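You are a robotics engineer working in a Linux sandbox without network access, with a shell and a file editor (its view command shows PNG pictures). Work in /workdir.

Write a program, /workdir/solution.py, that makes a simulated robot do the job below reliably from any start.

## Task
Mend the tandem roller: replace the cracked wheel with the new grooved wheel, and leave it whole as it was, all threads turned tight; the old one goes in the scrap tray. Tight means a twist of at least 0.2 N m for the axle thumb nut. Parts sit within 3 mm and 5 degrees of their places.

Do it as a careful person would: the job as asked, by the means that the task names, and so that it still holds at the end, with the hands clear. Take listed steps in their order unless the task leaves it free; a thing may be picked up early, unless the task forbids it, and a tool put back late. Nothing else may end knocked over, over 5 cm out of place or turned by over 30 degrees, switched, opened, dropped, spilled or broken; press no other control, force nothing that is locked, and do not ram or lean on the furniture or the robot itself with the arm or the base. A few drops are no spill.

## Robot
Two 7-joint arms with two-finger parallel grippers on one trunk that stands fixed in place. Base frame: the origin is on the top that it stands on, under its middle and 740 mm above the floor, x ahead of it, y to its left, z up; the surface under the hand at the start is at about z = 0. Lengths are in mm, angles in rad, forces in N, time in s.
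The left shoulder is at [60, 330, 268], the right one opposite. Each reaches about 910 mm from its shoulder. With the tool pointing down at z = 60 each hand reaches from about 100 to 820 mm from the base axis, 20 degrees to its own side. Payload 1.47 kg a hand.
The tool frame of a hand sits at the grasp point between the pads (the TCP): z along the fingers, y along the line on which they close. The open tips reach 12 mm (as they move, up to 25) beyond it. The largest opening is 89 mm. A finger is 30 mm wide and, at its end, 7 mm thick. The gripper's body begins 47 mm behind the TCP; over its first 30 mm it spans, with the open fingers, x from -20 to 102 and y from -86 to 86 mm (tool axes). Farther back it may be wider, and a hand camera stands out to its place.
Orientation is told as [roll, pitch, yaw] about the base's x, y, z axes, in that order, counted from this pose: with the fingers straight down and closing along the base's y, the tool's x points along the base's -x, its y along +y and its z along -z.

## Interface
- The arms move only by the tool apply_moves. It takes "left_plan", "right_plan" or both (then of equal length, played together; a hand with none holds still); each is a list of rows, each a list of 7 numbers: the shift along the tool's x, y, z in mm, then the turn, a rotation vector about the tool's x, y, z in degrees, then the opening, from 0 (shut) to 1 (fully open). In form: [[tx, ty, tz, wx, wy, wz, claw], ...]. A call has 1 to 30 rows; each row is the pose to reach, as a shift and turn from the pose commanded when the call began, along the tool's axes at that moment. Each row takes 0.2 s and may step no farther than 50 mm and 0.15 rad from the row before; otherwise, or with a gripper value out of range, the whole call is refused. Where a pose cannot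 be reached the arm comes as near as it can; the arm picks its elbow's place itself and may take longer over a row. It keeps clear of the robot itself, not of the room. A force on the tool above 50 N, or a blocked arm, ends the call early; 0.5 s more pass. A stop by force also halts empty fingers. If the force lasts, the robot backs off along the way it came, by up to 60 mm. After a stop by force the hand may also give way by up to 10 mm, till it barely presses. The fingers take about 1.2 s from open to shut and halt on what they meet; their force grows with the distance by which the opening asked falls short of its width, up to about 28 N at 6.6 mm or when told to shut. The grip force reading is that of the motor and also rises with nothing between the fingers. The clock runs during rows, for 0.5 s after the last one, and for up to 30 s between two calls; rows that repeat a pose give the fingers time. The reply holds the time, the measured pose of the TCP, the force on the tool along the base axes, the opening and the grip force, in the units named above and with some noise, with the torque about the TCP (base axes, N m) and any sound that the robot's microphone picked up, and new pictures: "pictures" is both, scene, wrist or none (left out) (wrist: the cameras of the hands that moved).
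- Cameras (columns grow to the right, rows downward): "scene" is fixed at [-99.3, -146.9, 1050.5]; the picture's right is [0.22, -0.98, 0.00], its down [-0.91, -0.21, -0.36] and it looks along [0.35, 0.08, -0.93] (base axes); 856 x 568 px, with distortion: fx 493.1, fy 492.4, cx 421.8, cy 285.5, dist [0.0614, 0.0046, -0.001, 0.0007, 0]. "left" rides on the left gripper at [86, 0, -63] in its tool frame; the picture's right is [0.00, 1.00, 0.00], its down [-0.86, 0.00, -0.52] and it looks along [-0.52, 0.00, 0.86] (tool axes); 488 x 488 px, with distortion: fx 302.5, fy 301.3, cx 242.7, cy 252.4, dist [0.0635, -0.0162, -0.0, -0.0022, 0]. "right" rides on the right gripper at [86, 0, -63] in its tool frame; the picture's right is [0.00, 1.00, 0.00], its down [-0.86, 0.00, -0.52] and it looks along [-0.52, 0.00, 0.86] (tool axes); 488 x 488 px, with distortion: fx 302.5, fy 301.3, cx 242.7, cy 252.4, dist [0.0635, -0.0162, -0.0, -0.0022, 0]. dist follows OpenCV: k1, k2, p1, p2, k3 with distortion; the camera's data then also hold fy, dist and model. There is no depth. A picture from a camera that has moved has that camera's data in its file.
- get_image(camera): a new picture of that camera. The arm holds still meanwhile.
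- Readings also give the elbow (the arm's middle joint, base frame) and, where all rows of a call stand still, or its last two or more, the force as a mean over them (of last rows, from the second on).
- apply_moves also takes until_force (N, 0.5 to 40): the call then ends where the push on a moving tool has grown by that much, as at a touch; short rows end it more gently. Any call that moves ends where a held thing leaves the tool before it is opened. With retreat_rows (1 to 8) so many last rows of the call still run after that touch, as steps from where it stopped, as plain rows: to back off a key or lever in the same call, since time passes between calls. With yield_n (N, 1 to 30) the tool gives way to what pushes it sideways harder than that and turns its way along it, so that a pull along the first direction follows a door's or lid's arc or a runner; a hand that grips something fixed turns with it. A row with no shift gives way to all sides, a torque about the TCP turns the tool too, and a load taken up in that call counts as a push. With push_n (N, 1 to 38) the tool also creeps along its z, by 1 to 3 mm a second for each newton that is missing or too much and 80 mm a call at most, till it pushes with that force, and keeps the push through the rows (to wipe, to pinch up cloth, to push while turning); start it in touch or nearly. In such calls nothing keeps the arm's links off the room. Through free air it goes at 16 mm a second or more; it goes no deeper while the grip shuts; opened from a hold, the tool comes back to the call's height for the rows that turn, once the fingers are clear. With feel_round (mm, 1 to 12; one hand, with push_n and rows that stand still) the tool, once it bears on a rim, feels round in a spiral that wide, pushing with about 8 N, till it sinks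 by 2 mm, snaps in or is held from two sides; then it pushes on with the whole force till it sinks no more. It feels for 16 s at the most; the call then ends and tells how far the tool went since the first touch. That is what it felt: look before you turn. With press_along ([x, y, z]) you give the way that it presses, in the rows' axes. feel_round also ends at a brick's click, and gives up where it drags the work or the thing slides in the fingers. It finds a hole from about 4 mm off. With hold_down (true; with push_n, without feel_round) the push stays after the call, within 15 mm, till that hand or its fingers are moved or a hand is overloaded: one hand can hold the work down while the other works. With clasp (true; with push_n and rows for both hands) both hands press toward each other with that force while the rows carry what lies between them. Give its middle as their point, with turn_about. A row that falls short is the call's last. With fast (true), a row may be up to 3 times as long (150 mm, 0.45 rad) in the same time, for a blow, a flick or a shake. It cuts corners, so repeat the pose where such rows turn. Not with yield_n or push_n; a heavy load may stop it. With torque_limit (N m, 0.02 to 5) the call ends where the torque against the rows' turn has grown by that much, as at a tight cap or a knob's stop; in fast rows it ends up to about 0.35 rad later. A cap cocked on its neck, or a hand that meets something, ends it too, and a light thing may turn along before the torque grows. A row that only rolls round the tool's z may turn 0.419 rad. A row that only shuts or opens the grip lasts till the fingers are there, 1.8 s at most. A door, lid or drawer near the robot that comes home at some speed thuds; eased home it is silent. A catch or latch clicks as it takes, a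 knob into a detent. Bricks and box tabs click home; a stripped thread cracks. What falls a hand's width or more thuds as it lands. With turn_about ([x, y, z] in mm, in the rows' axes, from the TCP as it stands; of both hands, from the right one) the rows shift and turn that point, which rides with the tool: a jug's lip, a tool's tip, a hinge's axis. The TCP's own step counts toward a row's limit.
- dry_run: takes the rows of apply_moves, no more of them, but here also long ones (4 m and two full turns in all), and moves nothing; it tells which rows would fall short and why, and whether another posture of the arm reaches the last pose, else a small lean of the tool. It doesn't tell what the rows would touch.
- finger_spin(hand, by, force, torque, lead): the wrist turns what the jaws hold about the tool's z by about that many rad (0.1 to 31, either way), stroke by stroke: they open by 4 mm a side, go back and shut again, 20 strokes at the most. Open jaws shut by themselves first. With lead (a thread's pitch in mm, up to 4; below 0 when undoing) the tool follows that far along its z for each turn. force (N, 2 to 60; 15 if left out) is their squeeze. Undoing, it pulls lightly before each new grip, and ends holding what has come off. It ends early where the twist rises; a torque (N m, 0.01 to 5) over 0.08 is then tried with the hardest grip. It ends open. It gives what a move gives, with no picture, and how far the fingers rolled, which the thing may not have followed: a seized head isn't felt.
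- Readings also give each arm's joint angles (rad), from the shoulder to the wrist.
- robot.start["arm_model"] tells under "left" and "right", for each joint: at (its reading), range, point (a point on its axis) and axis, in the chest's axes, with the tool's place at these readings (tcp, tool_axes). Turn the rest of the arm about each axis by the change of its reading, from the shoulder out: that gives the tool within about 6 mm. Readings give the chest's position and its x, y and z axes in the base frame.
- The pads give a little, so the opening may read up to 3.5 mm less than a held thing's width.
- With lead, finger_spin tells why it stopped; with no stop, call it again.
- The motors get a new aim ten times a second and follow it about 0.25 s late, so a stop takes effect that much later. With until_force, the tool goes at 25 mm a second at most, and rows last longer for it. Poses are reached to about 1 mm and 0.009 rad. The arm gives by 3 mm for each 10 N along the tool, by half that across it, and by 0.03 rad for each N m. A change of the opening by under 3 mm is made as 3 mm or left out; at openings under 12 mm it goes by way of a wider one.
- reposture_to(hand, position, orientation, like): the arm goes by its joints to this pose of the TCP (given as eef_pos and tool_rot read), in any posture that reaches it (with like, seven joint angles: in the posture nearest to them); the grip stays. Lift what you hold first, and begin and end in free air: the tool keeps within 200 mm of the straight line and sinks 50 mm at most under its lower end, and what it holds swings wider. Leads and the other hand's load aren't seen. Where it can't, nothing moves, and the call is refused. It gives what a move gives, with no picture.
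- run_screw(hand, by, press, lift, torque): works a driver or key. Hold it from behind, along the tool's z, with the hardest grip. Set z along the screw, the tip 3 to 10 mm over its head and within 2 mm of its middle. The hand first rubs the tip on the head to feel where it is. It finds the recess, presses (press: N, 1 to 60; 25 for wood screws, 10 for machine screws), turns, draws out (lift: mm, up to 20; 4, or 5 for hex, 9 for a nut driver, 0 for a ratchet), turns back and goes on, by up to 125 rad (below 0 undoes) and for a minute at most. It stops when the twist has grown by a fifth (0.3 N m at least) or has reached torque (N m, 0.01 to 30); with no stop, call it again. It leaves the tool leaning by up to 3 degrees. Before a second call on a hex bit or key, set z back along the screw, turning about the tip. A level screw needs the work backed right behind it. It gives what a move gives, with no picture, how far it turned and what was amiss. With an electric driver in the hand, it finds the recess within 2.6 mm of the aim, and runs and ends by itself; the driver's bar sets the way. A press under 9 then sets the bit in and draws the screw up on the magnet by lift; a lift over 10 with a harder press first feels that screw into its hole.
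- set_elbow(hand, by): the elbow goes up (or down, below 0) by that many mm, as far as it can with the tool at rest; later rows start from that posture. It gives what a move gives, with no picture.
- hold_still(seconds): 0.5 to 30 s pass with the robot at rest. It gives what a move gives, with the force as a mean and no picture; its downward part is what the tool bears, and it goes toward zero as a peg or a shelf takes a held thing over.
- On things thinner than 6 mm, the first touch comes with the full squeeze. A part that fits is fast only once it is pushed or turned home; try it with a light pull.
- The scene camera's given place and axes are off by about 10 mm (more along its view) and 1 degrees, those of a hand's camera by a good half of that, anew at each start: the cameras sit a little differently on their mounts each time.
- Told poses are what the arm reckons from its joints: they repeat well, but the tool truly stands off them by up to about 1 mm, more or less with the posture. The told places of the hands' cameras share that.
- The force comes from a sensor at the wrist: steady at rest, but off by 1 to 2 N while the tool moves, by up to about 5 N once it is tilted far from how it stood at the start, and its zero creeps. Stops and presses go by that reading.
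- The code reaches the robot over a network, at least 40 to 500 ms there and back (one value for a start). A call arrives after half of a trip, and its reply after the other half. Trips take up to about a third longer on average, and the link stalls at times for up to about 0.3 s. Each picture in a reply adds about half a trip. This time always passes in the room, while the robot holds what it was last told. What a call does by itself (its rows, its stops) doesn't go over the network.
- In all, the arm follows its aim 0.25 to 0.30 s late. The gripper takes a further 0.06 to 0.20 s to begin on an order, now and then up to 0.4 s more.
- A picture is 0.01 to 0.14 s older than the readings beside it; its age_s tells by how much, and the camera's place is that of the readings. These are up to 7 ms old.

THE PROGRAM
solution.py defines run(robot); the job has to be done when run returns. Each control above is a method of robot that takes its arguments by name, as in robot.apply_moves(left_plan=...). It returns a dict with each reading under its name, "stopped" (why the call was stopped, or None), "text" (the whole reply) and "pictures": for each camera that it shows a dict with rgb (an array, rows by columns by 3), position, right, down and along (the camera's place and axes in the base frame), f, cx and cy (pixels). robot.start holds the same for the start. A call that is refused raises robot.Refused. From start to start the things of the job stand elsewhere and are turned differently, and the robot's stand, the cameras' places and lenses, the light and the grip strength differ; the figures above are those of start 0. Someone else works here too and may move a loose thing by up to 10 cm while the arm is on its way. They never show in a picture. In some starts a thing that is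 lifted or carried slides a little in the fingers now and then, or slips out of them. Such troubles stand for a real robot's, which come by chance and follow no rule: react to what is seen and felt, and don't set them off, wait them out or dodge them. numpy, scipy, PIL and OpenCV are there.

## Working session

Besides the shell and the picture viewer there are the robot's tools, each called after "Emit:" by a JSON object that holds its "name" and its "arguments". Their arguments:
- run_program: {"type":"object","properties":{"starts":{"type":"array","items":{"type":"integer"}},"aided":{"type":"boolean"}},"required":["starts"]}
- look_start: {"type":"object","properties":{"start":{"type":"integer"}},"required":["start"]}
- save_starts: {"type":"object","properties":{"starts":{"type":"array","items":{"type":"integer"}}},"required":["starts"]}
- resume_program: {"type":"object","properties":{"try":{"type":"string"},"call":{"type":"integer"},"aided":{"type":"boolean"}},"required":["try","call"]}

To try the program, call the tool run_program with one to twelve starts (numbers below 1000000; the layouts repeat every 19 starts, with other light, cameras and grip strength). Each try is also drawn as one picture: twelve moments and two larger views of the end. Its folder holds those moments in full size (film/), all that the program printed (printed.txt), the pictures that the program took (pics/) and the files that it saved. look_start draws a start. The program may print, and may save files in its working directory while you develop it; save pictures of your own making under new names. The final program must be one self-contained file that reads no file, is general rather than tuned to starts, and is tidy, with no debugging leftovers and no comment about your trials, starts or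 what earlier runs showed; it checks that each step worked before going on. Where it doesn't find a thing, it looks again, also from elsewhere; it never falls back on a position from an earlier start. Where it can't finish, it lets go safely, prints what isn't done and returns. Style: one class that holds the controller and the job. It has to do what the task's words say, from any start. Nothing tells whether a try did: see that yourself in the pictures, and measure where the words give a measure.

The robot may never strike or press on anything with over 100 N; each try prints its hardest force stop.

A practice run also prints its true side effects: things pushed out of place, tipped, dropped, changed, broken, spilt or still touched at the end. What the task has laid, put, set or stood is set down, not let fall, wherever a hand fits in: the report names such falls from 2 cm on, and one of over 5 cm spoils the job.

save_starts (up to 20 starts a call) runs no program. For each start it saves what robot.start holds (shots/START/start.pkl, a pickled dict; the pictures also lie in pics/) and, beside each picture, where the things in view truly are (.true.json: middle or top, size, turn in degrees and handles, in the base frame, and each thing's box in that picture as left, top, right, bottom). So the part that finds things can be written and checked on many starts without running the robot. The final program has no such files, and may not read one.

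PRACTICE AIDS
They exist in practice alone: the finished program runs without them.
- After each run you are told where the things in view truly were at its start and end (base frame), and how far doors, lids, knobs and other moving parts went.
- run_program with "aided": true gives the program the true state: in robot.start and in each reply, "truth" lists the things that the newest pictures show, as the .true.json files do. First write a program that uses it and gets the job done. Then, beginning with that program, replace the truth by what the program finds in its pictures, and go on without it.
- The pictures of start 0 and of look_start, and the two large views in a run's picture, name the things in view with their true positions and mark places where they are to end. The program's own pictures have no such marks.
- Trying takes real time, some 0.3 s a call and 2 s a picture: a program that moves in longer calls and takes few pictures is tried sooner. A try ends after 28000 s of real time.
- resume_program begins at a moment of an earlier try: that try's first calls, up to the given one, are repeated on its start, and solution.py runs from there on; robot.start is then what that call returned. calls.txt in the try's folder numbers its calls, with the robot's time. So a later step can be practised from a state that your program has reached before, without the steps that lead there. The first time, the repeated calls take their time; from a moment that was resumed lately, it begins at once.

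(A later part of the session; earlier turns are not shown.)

Emit:
{"name": "run_program", "arguments": {"starts": [3,10,14,2,12,6,0,16], "aided": true}}

```text
start 3: the program ran to its end; ended at 930 s after 582 calls; force stops 0; side effects: none; picture: runs/029_start3/film.png
truly, at the start (base frame, mm): grooved wheel middle [715.0, 26.0, 7.0], turned 53.0 degrees; spacer collar middle [589.0, 65.0, 25.0], turned -180.0 degrees; grooved wheel middle [511.0, 65.0, 13.0], turned 180.0 degrees; spacer collar middle [511.0, 65.0, 25.0], turned 180.0 degrees; carriage cover middle [550.0, 57.0, 34.0], turned -180.0 degrees; axle thumb nut middle [589.0, 65.0, 45.0], turned -180.0 degrees; axle thumb nut middle [511.0, 65.0, 45.0], turned -180.0 degrees; cracked wheel middle [589.0, 65.0, 13.0], turned 180.0 degrees; scrap tray top [250.0, 80.0, 4.0], turned 180.0 degrees; leaflet middle [659.0, -190.0, 133.0], turned -164.0 degrees; scrap tray middle [250.0, 80.0, 15.0], turned 180.0 degrees; tandem roller carriage middle [550.0, 57.0, 24.0], turned 180.0 degrees
truly, at the end (base frame, mm): grooved wheel middle [715.0, 26.0, 7.0], turned 53.0 degrees; spacer collar middle [588.0, 65.0, 25.0], turned 180.0 degrees; grooved wheel middle [510.0, 65.0, 13.0], turned 180.0 degrees; spacer collar middle [510.0, 65.0, 25.0], turned 180.0 degrees; carriage cover middle [550.0, 166.0, 4.0], turned 180.0 degrees; axle thumb nut middle [590.0, 265.0, 8.0], turned -124.0 degrees; axle thumb nut middle [509.0, 266.0, 8.0], turned -52.0 degrees; cracked wheel middle [588.0, 65.0, 13.0], turned 180.0 degrees; scrap tray top [250.0, 80.0, 4.0], turned 180.0 degrees; tandem roller carriage middle [549.0, 57.0, 24.0], turned 180.0 degrees; short offcut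 middle [304.0, -555.0, 422.0], turned -2.0 degrees; scrap tray middle [250.0, 80.0, 15.0], turned 180.0 degrees; short offcut middle [316.0, -620.0, 422.0], turned -1.0 degrees; leaflet middle [659.0, -190.0, 133.0], turned -164.0 degrees; short offcut middle [303.0, -685.0, 422.0], turned 3.0 degrees
Stopped: TEST OVER. Not done: lay the cracked wheel in the scrap tray; fit the new wheel and its spacer; put the cover on and turn the nuts tight; check the mended roller
D D D D 380:cover:the hand cannot get at it 401:cover:the hand cannot get at it 422:cover:the hand cannot get at it 443:cover:the hand cannot get at it D D

start 10: the program ran to its end; ended at 880 s after 509 calls; force stops 0; side effects: tr carriage was pushed out of place; picture: runs/029_start10/film.png
truly, at the start (base frame, mm): grooved wheel middle [323.0, 131.0, 7.0], turned -101.0 degrees; grooved wheel middle [235.0, -189.0, 13.0], turned -90.0 degrees; carriage cover middle [243.0, -150.0, 34.0], turned -90.0 degrees; axle thumb nut middle [235.0, -111.0, 45.0], turned -90.0 degrees; axle thumb nut middle [235.0, -189.0, 45.0], turned -90.0 degrees; cracked wheel middle [235.0, -111.0, 13.0], turned -90.0 degrees; scrap tray top [220.0, -450.0, 4.0], turned -90.0 degrees; leaflet middle [561.0, -165.0, 133.0], turned -87.0 degrees; scrap tray middle [220.0, -450.0, 15.0], turned -90.0 degrees; tandem roller carriage middle [243.0, -150.0, 24.0], turned -90.0 degrees
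truly, at the end (base frame, mm): grooved wheel middle [323.0, 131.0, 7.0], turned -101.0 degrees; spacer collar middle [327.0, -105.0, 25.0], turned -88.0 degrees; grooved wheel middle [326.0, -183.0, 13.0], turned -89.0 degrees; spacer collar middle [327.0, -183.0, 25.0], turned -94.0 degrees; carriage cover middle [382.0, -151.0, 4.0], turned -90.0 degrees; axle thumb nut middle [295.0, -10.0, 8.0], turned -38.0 degrees; axle thumb nut middle [295.0, -289.0, 8.0], turned -70.0 degrees; cracked wheel middle [327.0, -105.0, 13.0], turned -88.0 degrees; scrap tray top [220.0, -450.0, 4.0], turned -90.0 degrees; tandem roller carriage middle [335.0, -144.0, 24.0], turned -90.0 degrees; leaflet middle [561.0, -165.0, 133.0], turned -87.0 degrees; scrap tray middle [220.0, -450.0, 15.0], turned -90.0 degrees
Stopped: the cover: the fingers met something on the way down. Not done: lay the cracked wheel in the scrap tray; fit the new wheel and its spacer; put the cover on and turn the nuts tight; check the mended roller
D D 328:cover:it left the fingers 378:cover:the fingers met something on the w 399:cover:the fingers met something on the w 417:cover:the fingers met something on the w 435:cover:the fingers met something on the w 453:cover:the fingers met something on the w 472:cover:the fingers met something on the w 490:cover:the fingers met something on the w 508:cover:the fingers met something on the w

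start 14: the program ran to its end; ended at 1098 s after 666 calls; force stops 0; side effects: none; picture: runs/029_start14/film.png
truly, at the start (base frame, mm): grooved wheel middle [188.0, -94.0, 7.0], turned -79.0 degrees; grooved wheel middle [389.0, -65.0, 13.0], turned 0.0 degrees; carriage cover middle [350.0, -57.0, 34.0], turned 0.0 degrees; axle thumb nut middle [311.0, -65.0, 45.0], turned 0.0 degrees; axle thumb nut middle [389.0, -65.0, 45.0], turned 0.0 degrees; cracked wheel middle [311.0, -65.0, 13.0], turned 0.0 degrees; scrap tray top [650.0, -80.0, 4.0], turned 0.0 degrees; leaflet middle [481.0, 155.0, 133.0], turned 8.0 degrees; tandem roller carriage middle [350.0, -57.0, 24.0], turned 0.0 degrees; scrap tray middle [650.0, -80.0, 15.0], turned 0.0 degrees
truly, at the end (base frame, mm): grooved wheel middle [188.0, -94.0, 7.0], turned -79.0 degrees; spacer collar middle [310.0, -65.0, 25.0], turned -1.0 degrees; grooved wheel middle [389.0, -64.0, 13.0], turned -3.0 degrees; spacer collar middle [388.0, -64.0, 25.0], turned 3.0 degrees; carriage cover middle [350.0, -164.0, 4.0], turned 0.0 degrees; axle thumb nut middle [309.0, -264.0, 8.0], turned 15.0 degrees; axle thumb nut middle [390.0, -265.0, 8.0], turned 95.0 degrees; cracked wheel middle [311.0, -65.0, 13.0], turned 0.0 degrees; scrap tray top [650.0, -80.0, 4.0], turned 0.0 degrees; tandem roller carriage middle [350.0, -57.0, 24.0], turned 0.0 degrees; short offcut middle [596.0, 555.0, 422.0], turned 178.0 degrees; scrap tray middle [650.0, -80.0, 15.0], turned 0.0 degrees; short offcut middle [584.0, 620.0, 422.0], turned 179.0 degrees; leaflet middle [481.0, 155.0, 133.0], turned 8.0 degrees
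Stopped: TEST OVER. Not done: lay the cracked wheel in the scrap tray; fit the new wheel and its spacer; put the cover on and turn the nuts tight; check the mended roller
D D D 348:cover:the hand cannot get at it 369:cover:the hand cannot get at it 390:cover:the hand cannot get at it 411:cover:the hand cannot get at it 432:cover:the hand cannot get at it 453:cover:the hand cannot get at it D D D

start 2: the program ran to its end; ended at 1322 s after 888 calls; force stops 0; side effects: none; picture: runs/029_start2/film.png
truly, at the start (base frame, mm): grooved wheel middle [269.0, 237.0, 7.0], turned 64.0 degrees; grooved wheel middle [185.0, 61.0, 13.0], turned -90.0 degrees; carriage cover middle [193.0, 100.0, 34.0], turned -90.0 degrees; axle thumb nut middle [185.0, 139.0, 45.0], turned -90.0 degrees; axle thumb nut middle [185.0, 61.0, 45.0], turned -90.0 degrees; cracked wheel middle [185.0, 139.0, 13.0], turned -90.0 degrees; scrap tray top [170.0, -200.0, 4.0], turned -90.0 degrees; leaflet middle [517.0, 10.0, 133.0], turned -89.0 degrees; tandem roller carriage middle [193.0, 100.0, 24.0], turned -90.0 degrees; scrap tray middle [170.0, -200.0, 15.0], turned -90.0 degrees
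truly, at the end (base frame, mm): grooved wheel middle [286.0, 300.0, 7.0], turned 62.0 degrees; spacer collar middle [186.0, 140.0, 25.0], turned -59.0 degrees; grooved wheel middle [186.0, 62.0, 13.0], turned -91.0 degrees; spacer collar middle [185.0, 62.0, 25.0], turned -91.0 degrees; carriage cover middle [346.0, 20.0, 4.0], turned -90.0 degrees; axle thumb nut middle [301.0, 127.0, 8.0], turned -148.0 degrees; axle thumb nut middle [266.0, -40.0, 8.0], turned -127.0 degrees; cracked wheel middle [186.0, 140.0, 13.0], turned -89.0 degrees; scrap tray top [170.0, -200.0, 4.0], turned -90.0 degrees; leaflet middle [517.0, 10.0, 133.0], turned -89.0 degrees; tandem roller carriage middle [194.0, 101.0, 24.0], turned -90.0 degrees; scrap tray middle [170.0, -200.0, 15.0], turned -90.0 degrees
Stopped: TEST OVER. Not done: lay the cracked wheel in the scrap tray; fit the new wheel and its spacer; put the cover on and turn the nuts tight; check the mended roller
D 239:cover:the hand cannot get at it 259:cover:the hand cannot get at it 280:cover:the hand cannot get at it 302:cover:the hand cannot get at it 325:cover:the hand cannot get at it 347:cover:the hand cannot get at it 370:cover:the hand cannot get at it D D 600:cover:it left the fingers D 726:cover:it left the fingers 776:cover:it left the fingers D D

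start 12: the program ran to its end; ended at 1065 s after 720 calls; force stops 0; side effects: none; picture: runs/029_start12/film.png
truly, at the start (base frame, mm): grooved wheel middle [143.0, -9.0, 7.0], turned 161.0 degrees; grooved wheel middle [489.0, -65.0, 13.0], turned 0.0 degrees; carriage cover middle [450.0, -57.0, 34.0], turned 0.0 degrees; axle thumb nut middle [411.0, -65.0, 45.0], turned 0.0 degrees; axle thumb nut middle [489.0, -65.0, 45.0], turned 0.0 degrees; cracked wheel middle [411.0, -65.0, 13.0], turned 0.0 degrees; scrap tray top [750.0, -80.0, 4.0], turned 0.0 degrees; leaflet middle [585.0, 208.0, 133.0], turned 19.0 degrees; tandem roller carriage middle [450.0, -57.0, 24.0], turned 0.0 degrees
truly, at the end (base frame, mm): grooved wheel middle [143.0, -9.0, 7.0], turned 161.0 degrees; spacer collar middle [411.0, -65.0, 25.0], turned 0.0 degrees; grooved wheel middle [489.0, -65.0, 13.0], turned 1.0 degrees; spacer collar middle [489.0, -65.0, 25.0], turned 6.0 degrees; carriage cover middle [450.0, -165.0, 4.0], turned 0.0 degrees; axle thumb nut middle [410.0, -264.0, 8.0], turned 102.0 degrees; axle thumb nut middle [490.0, -264.0, 8.0], turned 97.0 degrees; cracked wheel middle [411.0, -65.0, 13.0], turned 0.0 degrees; scrap tray top [750.0, -80.0, 4.0], turned 0.0 degrees; tandem roller carriage middle [450.0, -57.0, 24.0], turned 0.0 degrees; short offcut middle [696.0, 555.0, 422.0], turned 178.0 degrees; scrap tray middle [750.0, -80.0, 15.0], turned 0.0 degrees; short offcut middle [684.0, 620.0, 422.0], turned 179.0 degrees; leaflet middle [585.0, 208.0, 133.0], turned 19.0 degrees; short offcut middle [696.0, 685.0, 422.0], turned -177.0 degrees
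Stopped: TEST OVER. Not done: lay the cracked wheel in the scrap tray; fit the new wheel and its spacer; put the cover on and turn the nuts tight; check the mended roller
D D 277:cover:the fingers did not close on it 297:cover:the hand cannot get at it 317:cover:the hand cannot get at it 338:cover:the hand cannot get at it 358:cover:the hand cannot get at it 378:cover:the hand cannot get at it D D D 564:cover:the hand cannot get at it 585:cover:the hand cannot get at it 606:cover:the hand cannot get at it 628:cover:it left the fingers D 690:cover:it left the fingers

start 6: the program ran to its end; ended at 1013 s after 622 calls; force stops 0; side effects: none; picture: runs/029_start6/film.png
truly, at the start (base frame, mm): grooved wheel middle [339.0, 81.0, 7.0], turned -165.0 degrees; grooved wheel middle [589.0, -65.0, 13.0], turned 0.0 degrees; spacer collar middle [589.0, -65.0, 25.0], turned 0.0 degrees; carriage cover middle [550.0, -57.0, 34.0], turned 0.0 degrees; axle thumb nut middle [511.0, -65.0, 45.0], turned 0.0 degrees; axle thumb nut middle [589.0, -65.0, 45.0], turned 0.0 degrees; cracked wheel middle [511.0, -65.0, 13.0], turned 0.0 degrees; scrap tray top [850.0, -80.0, 4.0], turned 0.0 degrees; tandem roller carriage middle [550.0, -57.0, 24.0], turned 0.0 degrees; leaflet middle [661.0, 203.0, 133.0], turned -10.0 degrees
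truly, at the end (base frame, mm): grooved wheel middle [339.0, 81.0, 7.0], turned -165.0 degrees; spacer collar middle [511.0, -65.0, 25.0], turned 1.0 degrees; grooved wheel middle [589.0, -65.0, 13.0], turned 1.0 degrees; spacer collar middle [589.0, -65.0, 25.0], turned 1.0 degrees; carriage cover middle [431.0, -204.0, 4.0], turned -90.0 degrees; axle thumb nut middle [511.0, -265.0, 8.0], turned 103.0 degrees; axle thumb nut middle [591.0, -264.0, 8.0], turned 27.0 degrees; cracked wheel middle [511.0, -65.0, 13.0], turned 0.0 degrees; scrap tray top [850.0, -80.0, 4.0], turned 0.0 degrees; tandem roller carriage middle [550.0, -57.0, 24.0], turned 0.0 degrees; short offcut middle [796.0, 555.0, 422.0], turned 178.0 degrees; leaflet middle [661.0, 203.0, 133.0], turned -10.0 degrees; scrap tray middle [850.0, -80.0, 15.0], turned 0.0 degrees; short offcut middle [784.0, 620.0, 422.0], turned 179.0 degrees
Stopped: TEST OVER. Not done: lay the cracked wheel in the scrap tray; fit the new wheel and its spacer; put the cover on and turn the nuts tight; check the mended roller
D D D D 417:cover:the hand cannot get at it 437:cover:the hand cannot get at it D D 571:cover:the hand cannot get at it 592:cover:the hand cannot get at it

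start 0: the program ran to its end; ended at 1301 s after 882 calls; force stops 0; side effects: none; picture: runs/029_start0/film.png
truly, at the start (base frame, mm): grooved wheel middle [317.0, 239.0, 7.0], turned 117.0 degrees; grooved wheel middle [135.0, 61.0, 13.0], turned -90.0 degrees; carriage cover middle [143.0, 100.0, 34.0], turned -90.0 degrees; axle thumb nut middle [135.0, 139.0, 45.0], turned -90.0 degrees; axle thumb nut middle [135.0, 61.0, 45.0], turned -90.0 degrees; cracked wheel middle [135.0, 139.0, 13.0], turned -90.0 degrees; scrap tray top [120.0, -200.0, 4.0], turned -90.0 degrees; leaflet middle [494.0, 183.0, 133.0], turned -85.0 degrees; scrap tray middle [120.0, -200.0, 15.0], turned -90.0 degrees
truly, at the end (base frame, mm): grooved wheel middle [317.0, 239.0, 7.0], turned 117.0 degrees; spacer collar middle [138.0, 139.0, 28.0], turned -90.0 degrees; grooved wheel middle [135.0, 61.0, 17.0], turned -85.0 degrees; spacer collar middle [136.0, 61.0, 28.0], turned -85.0 degrees; carriage cover middle [297.0, -19.0, 4.0], turned 0.0 degrees; axle thumb nut middle [330.0, 138.0, 8.0], turned 103.0 degrees; axle thumb nut middle [335.0, 60.0, 8.0], turned 52.0 degrees; cracked wheel middle [136.0, 139.0, 17.0], turned -91.0 degrees; scrap tray top [120.0, -200.0, 4.0], turned -90.0 degrees; tandem roller carriage middle [145.0, 100.0, 27.0], turned -91.0 degrees; scrap tray middle [120.0, -200.0, 15.0], turned -90.0 degrees; leaflet middle [494.0, 183.0, 133.0], turned -85.0 degrees
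Stopped: TEST OVER. Not done: lay the cracked wheel in the scrap tray; fit the new wheel and its spacer; put the cover on and turn the nuts tight; check the mended roller
135:thumb :it left the fingers 173:thumb :it left the fingers D D D 495:cover:the hand cannot get at it 516:cover:the hand cannot get at it 537:cover:the hand cannot get at it 575:cover:it left the fingers D D 709:cover:the fingers did not close on it D 773:cover:the hand cannot get at it 796:cover:the hand cannot get at it 819:cover:the hand cannot get at it

start 16: the program ran to its end; ended at 1224 s after 784 calls; force stops 0; side effects: none; picture: runs/029_start16/film.png
truly, at the start (base frame, mm): grooved wheel middle [429.0, 26.0, 7.0], turned 86.0 degrees; grooved wheel middle [589.0, -65.0, 13.0], turned 0.0 degrees; carriage cover middle [550.0, -57.0, 34.0], turned 0.0 degrees; axle thumb nut middle [511.0, -65.0, 45.0], turned 0.0 degrees; axle thumb nut middle [589.0, -65.0, 45.0], turned 0.0 degrees; cracked wheel middle [511.0, -65.0, 13.0], turned 0.0 degrees; scrap tray top [850.0, -80.0, 4.0], turned 0.0 degrees; leaflet middle [610.0, 181.0, 133.0], turned -4.0 degrees; tandem roller carriage middle [550.0, -57.0, 24.0], turned 0.0 degrees
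truly, at the end (base frame, mm): grooved wheel middle [429.0, 26.0, 7.0], turned 86.0 degrees; spacer collar middle [510.0, -65.0, 25.0], turned 9.0 degrees; grooved wheel middle [589.0, -65.0, 13.0], turned -1.0 degrees; spacer collar middle [589.0, -65.0, 25.0], turned -3.0 degrees; carriage cover middle [550.0, -166.0, 4.0], turned 0.0 degrees; axle thumb nut middle [510.0, -266.0, 8.0], turned 97.0 degrees; axle thumb nut middle [591.0, -266.0, 8.0], turned 25.0 degrees; cracked wheel middle [511.0, -64.0, 13.0], turned 0.0 degrees; scrap tray top [850.0, -80.0, 4.0], turned 0.0 degrees; tandem roller carriage middle [550.0, -57.0, 24.0], turned 0.0 degrees; scrap tray middle [850.0, -80.0, 15.0], turned 0.0 degrees; leaflet middle [610.0, 181.0, 133.0], turned -4.0 degrees; short offcut middle [796.0, 555.0, 422.0], turned 178.0 degrees; short offcut middle [784.0, 620.0, 422.0], turned 179.0 degrees
Stopped: TEST OVER. Not done: lay the cracked wheel in the scrap tray; fit the new wheel and its spacer; put the cover on and turn the nuts tight; check the mended roller
D D 318:cover:it left the fingers D 384:cover:it left the fingers 405:cover:the hand cannot get at it 426:cover:the hand cannot get at it 446:cover:the hand cannot get at it 466:cover:the hand cannot get at it D 555:cover:it left the fingers 575:cover:the hand cannot get at it 595:cover:the hand cannot get at it 615:cover:the hand cannot get at it 635:cover:the hand cannot get at it D D
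```

```bash
cd /workdir; python3 dev/tr.py 029_start10 215 380 | cut -c1-150
```

```text
     225 feel<take<step_w [ -2. 119.  26.] F [-0.2, -0.1, 0.3] w 74.2 
     227 jaws<close_on<ta [ -2. 119.  24.] F [-0.9, 0.2, 1.1] w 45.9 
227 ## hold cover
     228 feel<take<step_w [ -2. 119.  44.] F [-0.2, -0.2, -1.0] w 45.9 
231 ## DROP cover <-0.9 4.0 82.0 y-180.0 l0.0>
     m 1.32 groo(38 0 13 y0 t2) carr(1 11 41 y0 t57) crac(-40 -1 13 y0 t2)
246 ## located astray <1 6 39 y0 l58>
249 ## odd [<-2 -9 71 y-180 l32>] 22.50 15.23
     255 feel<take<step_w [-1. -9. 71.] F [0.2, -0.8, 0.4] w 22.1 
     256 jaws<close_on<ta [-1. -9. 71.] F [0.3, -0.6, 0.6] w 7.9 
256 ## hold cover
     257 feel<take<step_w [-1. -9. 88.] F [0.3, -0.8, -0.9] w 7.9 
     m 1.85 carr(-281 171 4 y-1 t0)
276 ## located astray <-282 171 0 y-1 l0>
     281 feel<take<step_w [-282.  171.   24.] F [-0.4, 0.1, 0.2] w 73.6 
     282 jaws<close_on<ta [-282.  171.   25.] F [-0.3, 0.4, 0.1] w 45.9 
282 ## hold cover
     283 feel<take<step_w [-282.  170.   81.] F [-0.2, 0.0, -1.1] w 45.9 
     296 feel<take<step_w [ -1. 120.  24.] F [-0.3, 0.0, 0.1] w 74.2 
     297 jaws<close_on<ta [ -1. 119.  25.] F [-1.0, 0.1, 1.4] w 45.9 
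297 ## hold cover
     298 feel<take<step_w [ -1. 119.  45.] F [-0.1, 0.0, -1.2] w 45.9 
301 ## DROP cover <0.0 7.6 82.0 y180.0 l0.0>
     m 1.59 groo(38 -1 13 y0 t0) carr(0 8 44 y0 t33) crac(-40 -1 13 y0 t0)
316 ## located astray <-0 6 40 y0 l34>
317 ## odd [<-3 18 66 y-180 l34>] 60.00 7.21
     322 feel<take<step_w [-3. 17. 66.] F [-1.0, 0.6, 0.4] w 60.4 
     323 jaws<close_on<ta [-4. 24. 70.] F [7.1, -1.1, 9.9] w 9.6 
323 ## hold cover
     324 feel<take<step_w [-3. 17. 80.] F [-0.6, 0.7, -4.9] w 7.9 
328 ## TROUBLE cover it left the fingers
     m 1.53 groo(33 93 13 y1 t0) carr(-5 101 34 y0 t0) crac(-45 92 13 y3 t0)
343 ## located astray <-6 101 29 y0 l2>
344 ## odd [<-3 100 51 y0 l2>] 60.00 0.20
     348 feel<take<step_w [ -4. 101.  51.] F [0.0, 0.0, 0.3] w 60.1 
     350 jaws<close_on<ta [ -3. 100.  51.] F [-0.1, 0.3, 0.3] w 45.9 
350 ## hold cover
     351 feel<take<step_w [-3. 99. 79.] F [-0.3, 0.0, -1.0] w 45.9 
     m 1.26 carr(0 147 4 y0 t0)
370 ## located astray <-0 147 0 y0 l0>
     378 feel<take<step_w [ -1. 148.  38.] F [0.3, 0.5, 1.2] w 73.9 STOP
378 ## TROUBLE cover the fingers met something on the way down
```

```bash
cd /workdir; python3 dev/tr.py 029_start0 560 880 | cut -c1-170
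```

```text
     572 feel<take<step_w [  1. 121.  26.] F [-0.3, -0.1, 0.0] w 74.5 
     573 jaws<close_on<ta [  1. 120.  26.] F [0.1, 0.4, 0.3] w 46.1 
573 ## hold cover
     574 feel<take<step_w [  1. 120.  46.] F [0.0, 0.3, -0.1] w 35.3 STOP
     575 feel<take<step_w [  1. 120.  46.] F [0.0, 0.2, 0.2] w 0.0 
575 ## TROUBLE cover it left the fingers
     m 1.75 carr(2 122 4 y-1 t0)
589 ## located astray <0 122 0 y-0 l0>
     594 feel<take<step_w [  0. 122.  24.] F [0.0, 0.1, 0.0] w 74.2 
     595 jaws<close_on<ta [  0. 122.  25.] F [-0.8, 0.4, 1.2] w 46.1 
595 ## hold cover
     596 feel<take<step_w [  0. 121.  82.] F [-0.3, 0.5, -0.9] w 46.1 
599 ## DROP cover <1.0 11.5 82.0 y-0.2 l0.0>
     m 1.57 carr(4 67 7 y5 t2)
     m 1.65 carr(4 67 7 y5 t2)
627 ## located astray <4 67 2 y5 l2>
628 ## odd [<49 71 24 y5 l0>] 51.22 43.77
     632 feel<take<step_w [49. 71. 25.] F [-0.5, 0.0, -0.2] w 50.8 
     633 jaws<close_on<ta [49. 71. 25.] F [-0.9, 0.5, 1.5] w 46.1 
633 ## hold cover
     634 feel<take<step_w [49. 71. 79.] F [-0.2, 0.3, -1.0] w 46.1 
     m 1.80 carr(42 120 4 y-0 t0)
654 ## located astray <41 120 0 y-0 l0>
     659 feel<take<step_w [ 41. 120.  26.] F [0.0, 0.2, 0.5] w 73.4 
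     660 jaws<close_on<ta [ 41. 120.  25.] F [-0.1, 0.5, 0.6] w 46.1 
660 ## hold cover
     661 feel<take<step_w [ 41. 120.  82.] F [-0.3, 0.1, -1.5] w 46.1 
     674 feel<take<step_w [  1. 122.  24.] F [-0.3, 0.3, 0.3] w 74.5 
     675 jaws<close_on<ta [  1. 122.  25.] F [-1.2, 0.5, 1.6] w 46.1 
675 ## hold cover
     676 feel<take<step_w [  1. 122.  45.] F [-0.3, -0.1, -1.0] w 46.1 
679 ## DROP cover <0.0 11.8 82.0 y-0.3 l0.0>
     m 1.59 spac(-38 -0 25 y-0 t0) groo(39 -0 13 y-0 t0) carr(1 13 46 y-0 t33) crac(-39 -1 13 y-0 t0)
695 ## located astray <1 11 41 y-0 l34>
696 ## odd [<4 23 66 y-0 l34>] 60.00 6.93
     703 feel<take<step_w [ 3. 23. 66.] F [-0.3, 0.0, 0.2] w 60.1 
     708 jaws<close_on<ta [ 3. 23. 66.] F [-0.6, 0.2, 0.2] w 0.0 STOP
     709 jaws<close_on<ta [ 3. 23. 66.] F [-0.6, -0.2, 0.0] w 0.0 
709 ## TROUBLE cover the fingers did not close on it
     m 1.37 groo(40 1 13 y-0 t0) carr(1 8 34 y-0 t0) crac(-38 1 13 y-0 t0)
724 ## located roller <-0 8 29 y0 l0>
     731 feel<take<step_w [ 0.  8. 54.] F [0.0, 0.3, 0.2] w 58.7 
     733 jaws<close_on<ta [ 0.  9. 54.] F [0.1, 0.4, -0.1] w 46.4 
733 ## hold cover
     734 feel<take<step_w [ 1.  8. 82.] F [-0.3, 0.2, -1.3] w 46.4 
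     747 feel<take<step_w [  0. 121.  26.] F [-0.7, -0.2, -0.1] w 74.5 
     748 jaws<close_on<ta [  0. 121.  26.] F [-1.3, -0.3, 1.1] w 46.1 
748 ## hold cover
     749 feel<take<step_w [  0. 120.  45.] F [-0.2, 0.2, -1.2] w 46.1 
752 ## DROP cover <6.5 26.4 82.0 y4.4 l0.0>
     m 1.42 carr(3 58 8 y-1 t9)
767 ## located astray <2 57 3 y-2 l10>
768 ## odd [<100 77 27 y88 l0>, <49 78 27 y88 l0>] 0 -4.44
     771 feel<shove<appro [99. 76. 28.] F [-0.8, -0.2, -0.2] w 0.0 
     772 feel<shove<appro [54. 79. 27.] F [0.0, -1.8, -0.4] w 0.0 STOP
     773 feel<shove<appro [62. 78. 26.] F [-0.5, 0.2, 0.0] w 0.0 
773 ## TROUBLE cover the hand cannot get at it
     m 1.46 carr(-32 58 8 y-0 t5)
788 ## located astray <-33 57 3 y1 l5>
790 ## odd [<-103 14 34 y91 l5>, <-104 65 34 y91 l5>] 0 -9.49
     794 feel<shove<appro [-103.   14.   34.] F [-0.2, 0.0, 0.3] w 0.0 
     795 feel<shove<appro [-103.   65.   34.] F [-0.6, 0.2, -0.1] w 0.0 
     796 feel<shove<appro [-104.   58.   34.] F [-0.5, -0.1, 0.0] w 0.0 
796 ## TROUBLE cover the hand cannot get at it
     m 1.41 carr(-30 66 4 y-9 t0)
813 ## located astray <-30 66 0 y-9 l0>
814 ## odd [<69 72 27 y-99 l0>, <18 80 27 y-99 l0>] 0 1.23
     817 feel<shove<appro [69. 72. 27.] F [-0.5, 0.2, -0.3] w 0.0 
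     818 feel<shove<appro [18. 80. 27.] F [-0.4, -0.3, -0.2] w 0.0 
     819 feel<shove<appro [26. 78. 27.] F [-0.5, 0.0, -0.5] w 0.0 
819 ## TROUBLE cover the hand cannot get at it
     m 0.61 carr(-71 71 4 y-7 t0)
     m 1.27 carr(-71 71 4 y-7 t0)
     m 1.70 carr(-71 71 4 y-7 t0)
860 ## located astray <-72 71 0 y-7 l0>
861 ## odd [<-116 77 24 y173 l0>] 60.00 13.72
     869 feel<take<step_w [-116.   76.   25.] F [-1.0, 0.3, -0.3] w 60.1 
     871 jaws<close_on<ta [-116.   77.   25.] F [-0.4, 0.9, 0.2] w 46.1 
871 ## hold cover
     872 feel<take<step_w [-117.   77.   81.] F [-0.5, 0.4, -1.4] w 46.1 
```

```bash
cd /workdir; ls; wc -l src/*.py dev/drive.py dev/hook.py; cat src/a_head.py src/b_class.py
```

```text
dev
mk.sh
pics
runs
shots
solution.py
src
start0
v
  191 src/a_head.py
   27 src/b_class.py
  252 src/c_motion.py
  236 src/d_vision.py
  805 src/e_job.py
   62 dev/drive.py
   46 dev/hook.py
 1619 total
"""Mend the tandem roller: swap its cracked wheel for the new one.

Lengths are in mm, angles in degrees, and poses are 4 x 4 matrices in the base frame.
A part's frame sits in the middle of its underside. The roller's frame sits on the bench
midway between its studs, with x along them and y toward its back wall. A hand's frame sits
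at the TCP, with x toward its camera and z up the wrist.
"""
import re
from contextlib import suppress
from itertools import product
from types import SimpleNamespace

import cv2
import numpy as np
from numpy.linalg import inv, norm
from scipy.optimize import least_squares
from scipy.spatial.transform import Rotation

HANDS = ('left', 'right')
FLIP = np.diag([1.0, -1.0, -1.0, 1.0])      # between a hand's frame and its tool frame
FULL_OPENING = 88.9
WRIST_LIMIT = 146                           # roll either way from "camera away from the shoulder"
REACH = (180, 705)                          # of an upright hand, from its shoulder
HAND_LENGTH = 330                           # from the wrist joint to the TCP
PITCH_RANGE = (-28, 65)                     # how far a hand near the bench tips its camera up
# Points on a finger: across it, then out from its pad and up from its tip
FINGER = [*product(range(-15, 16, 5), ((0, 0), (3.5, 0), (7, 0), (8, 9), (18, 40), (28, 55))),
          *product((-8, 0, 8), ((10, 7), (13, 7), (13, 17), (13, 28)))]
OPEN_X = 330                                # this far ahead a hand turns clear of the robot

STUD_X = 39
STUD_TOP = 48.5
COVER_Y = 8                                 # the cover's middle lies behind the studs
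THREAD_START = 43                           # height of a nut's underside where the thread takes
TRAY_FLOOR = 4
LEAD = 1.0                                  # of the threads, for each turn
TIGHT = 0.2                                 # N m
BENCH_TONE = np.float32([-0.25, 0.04, 4.85])    # logs of red / green, blue / green and green


def pose(x=0.0, y=0.0, z=0.0, yaw=0.0):
    """An upright pose, or an array of them if the arguments are arrays."""
    x, y, z, yaw = np.broadcast_arrays(x, y, z, np.radians(yaw))
    out = np.zeros(x.shape + (4, 4))
    out[..., 0, 0] = out[..., 1, 1] = np.cos(yaw)
    out[..., 1, 0] = np.sin(yaw)
    out[..., 0, 1] = -np.sin(yaw)
    out[..., 2, 2] = out[..., 3, 3] = 1
    out[..., :3, 3] = np.stack([x, y, z], -1)
    return out


def motion(steps):
    """Poses from rows of three shifts and a rotation vector."""
    steps = np.asarray(steps, float)
    out = pose(steps[..., 0], steps[..., 1], steps[..., 2])
    out[..., :3, :3] = Rotation.from_rotvec(steps[..., 3:], degrees=True).as_matrix()
    return out


def steps_of(poses):
    """Rows of three shifts and a rotation vector from poses."""
    turns = Rotation.from_matrix(poses[..., :3, :3]).as_rotvec(degrees=True)
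    return np.concatenate([poses[..., :3, 3], turns], -1)


def placed(poses, points):
    """Points given in a frame, as they lie once that frame has these poses."""
    return points @ np.swapaxes(poses[..., :3, :3], -1, -2) + poses[..., None, :3, 3]


def raised(frame, by):
    return pose(z=by) @ frame


def apart(one, other):
    """The level distance between poses."""
    return norm(one[..., :2, 3] - other[..., :2, 3], axis=-1)


def wrap(angle):
    return (angle + 180) % 360 - 180


def yaw_and_lean(frame):
    """Split an orientation into a turn about the vertical and the lean that follows it."""
    axis = np.cross([0, 0, 1], frame[:3, 2])
    lean = axis / max(norm(axis), 1e-9) * np.degrees(np.arctan2(norm(axis), frame[2, 2]))
    upright = motion([0, 0, 0, *-lean]) @ frame
    return np.degrees(np.arctan2(upright[1, 0], upright[0, 0])), lean


def yaw_of(frame):
    return yaw_and_lean(frame)[0]


def tilt_of(frame):
    return np.degrees(np.arccos(np.clip(frame[..., 2, 2], -1, 1)))


def pitched(angle):
    """A hand's own turn that tips its camera up."""
    return motion([0, 0, 0, 0, -angle, 0])


def levelling(up):
    """The pitch that turns a direction in the hand's frame straight up."""
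    return wrap(np.degrees(np.arctan2(up[..., 0], up[..., 2])) - 45) + 45


def tip_depth(opening):
    """How far the fingers reach beyond the TCP."""
    return np.interp(opening, (27, 49, 62, 75, 89), (25, 22.4, 20, 17, 12))


def leaning(frame, lean):
    """The pose tipped about its own origin by a rotation vector in base axes."""
    return motion([*frame[:3, 3], *lean]) @ pose(*-frame[:3, 3]) @ frame


def ramp(values, zero, one):
    return np.clip((values - zero) / (one - zero), 0, 1)


def circle(radius, count=32):
    """Points round a level circle and their outward normals."""
    angles = np.linspace(0, 2 * np.pi, count, endpoint=False)
    normals = np.stack([np.cos(angles), np.sin(angles), 0 * angles], 1)
    return radius * normals, normals


def ring(radius, x=0.0, y=0.0, z=0.0):
    points, normals = circle(radius, 24)
    return points + [x, y, z], normals


def rectangle(length, width, count=10):
    """Points round a level rectangle and their outward normals."""
    along = np.linspace(-0.9, 0.9, count)
    sides = [((x, y, 0), (x - y * t, y + x * t, 0))
             for x, y in ((1, 0), (0, 1), (-1, 0), (0, -1)) for t in along]
    normals, points = np.array(sides).transpose(1, 0, 2)
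    return points * [length / 2, width / 2, 0], normals


def prism(outline, height, colour, bores=(), foot=0, **more):
    """An upright shape: its lower and upper outline, its body and the rims on its two faces."""
    points, normals = outline
    up = np.array([0, 0, height])
    rims = np.hstack([outline] + [ring(radius, x, y) for x, y, radius in bores])
    return SimpleNamespace(points=np.vstack([points + [0, 0, foot], points + up]),
                           normals=np.vstack([normals, normals]),
                           body=np.vstack([points, points + up]),
                           top=(rims[0] + up, rims[1]), underside=rims,
                           height=height, width=2 * points[:, 1].max(), colour=colour, **more)


def sheet(length, width, slope):
    """A sheet that leans back from its foot, as a shape without thickness."""
    points, normals = rectangle(length, width, 14)
    tip = motion([0, 0, 0, slope, 0, 0])
    return SimpleNamespace(points=np.tile(placed(tip, points + [0, width / 2, 0]), (2, 1)),
                           normals=np.tile(placed(tip, normals), (2, 1)), colour='white')


# grasp: height of the TCP over a part's underside; band: the heights that the pads can hold;
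# yaws: the turns that make a difference
WHEEL_BORES = [(0, 0, 11), (0, 0, 5)]
NUT = prism(circle(13.5), 16, 'brass', [(0, 0, 3)], foot=10, grasp=27.5, band=(6.5, 15.5), yaws=[0])
NUT.underside = np.hstack([ring(13.5, z=6.5), ring(3.3)])           # its head stands on a boss
NUT.body = np.vstack([ring(7)[0], ring(13.5, z=6.5)[0], ring(13.5, z=16)[0]])
SPACER = prism(circle(11), 9, 'orange', [(0, 0, 5.2)], grasp=27.2, band=(0, 9), yaws=[0])
NEW_WHEEL = prism(circle(24), 14, 'white', WHEEL_BORES, grasp=24.5, band=(0, 14), yaws=[0])
OLD_WHEEL = prism(circle(24), 14, 'brown', WHEEL_BORES, grasp=24.5, band=(0, 14), yaws=[0])
COVER = prism(rectangle(160, 46), 8.5, 'dark', [(x, -COVER_Y, 3.3) for x in (-STUD_X, STUD_X)],
              grasp=25, band=(0, 8.5), yaws=range(0, 180, 6))
TRAY = prism(rectangle(130, 100), 30, 'red', yaws=range(0, 180, 10))
LEAFLET = sheet(420, 297, 63)
WHEEL_Z, SPACER_Z, COVER_Z, NUT_Z = 6, 20, 29, 37
SEARCH = np.vstack([np.zeros((2, 3)), circle(1.3, 6)[0], circle(2.6, 10)[0]])   # round a stud

# Solids as x, y, half length, half width, height, corner radius and steepness from the front
CARRIAGE_SOLIDS = [(0, COVER_Y, 80, 23, WHEEL_Z, 0, 99), (0, 29, 80, 2, COVER_Z, 0, 99),
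                   *[(x, 0, 4, 4, STUD_TOP, 4, 99) for x in (-STUD_X, STUD_X)],
                   *[(x, y, 14.5, 11.5, 6, 0, 99) for x in (-82.5, 82.5) for y in (-20.5, 36.5)],
                   *[(x, y, 4, 4, 9, 4, 99) for x in (-88.5, 88.5) for y in (-23.5, 39.5)]]
TRAY_SOLIDS = [(0, 0, 65, 50, TRAY_FLOOR - 2, 0, 99),
               *[(x, 0, 3, 50, 30, 0, 99) for x in (-62.5, 62.5)],
               *[(0, y, 65, 3, 30, 0, 99) for y in (-47.5, 47.5)]]
LEAFLET_SOLIDS = [(0, 97, 212, 97, 267, 0, 2)]


class RollerMender:
    """Finds the things, takes the roller apart, swaps the wheel and builds it up again."""

    def __init__(self, robot):
        self.robot = robot
        self.state = robot.start
        self.shoulder = {hand: np.add(robot.start['arm_model'][hand]['point'][0],
                                      robot.start['chest position'])[:2] for hand in HANDS}
        self.columns = [np.zeros(2), *self.shoulder.values()]       # the trunk and the arms' feet
        self.opening = dict.fromkeys(HANDS, FULL_OPENING)
        self.hand = self.main_hand = HANDS[0]
        self.load = self.grip = None        # the part in the hand, and its pose there
        self.grip_width = 0
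        self.sure = True                    # whether that pose can be trusted
        self.mount = {}                     # how a camera sits off its told pose
        self.bench_tone = {}
        self.random = np.random.default_rng(0)
        self.roller = self.leaflet = self.tray = None
        self.overview = []
        self.parts = []
        self.new_wheel = self.cover = None
        self.nuts = self.spacers = self.wheels = ()     # one of each for each stud
        self.stud = None                    # the one with the cracked wheel
        self.cover_yaws = np.array([0, 180])    # of the hand on the cover, that work at the roller
        self.taken = []                     # places on the bench that turned out not to be free
```

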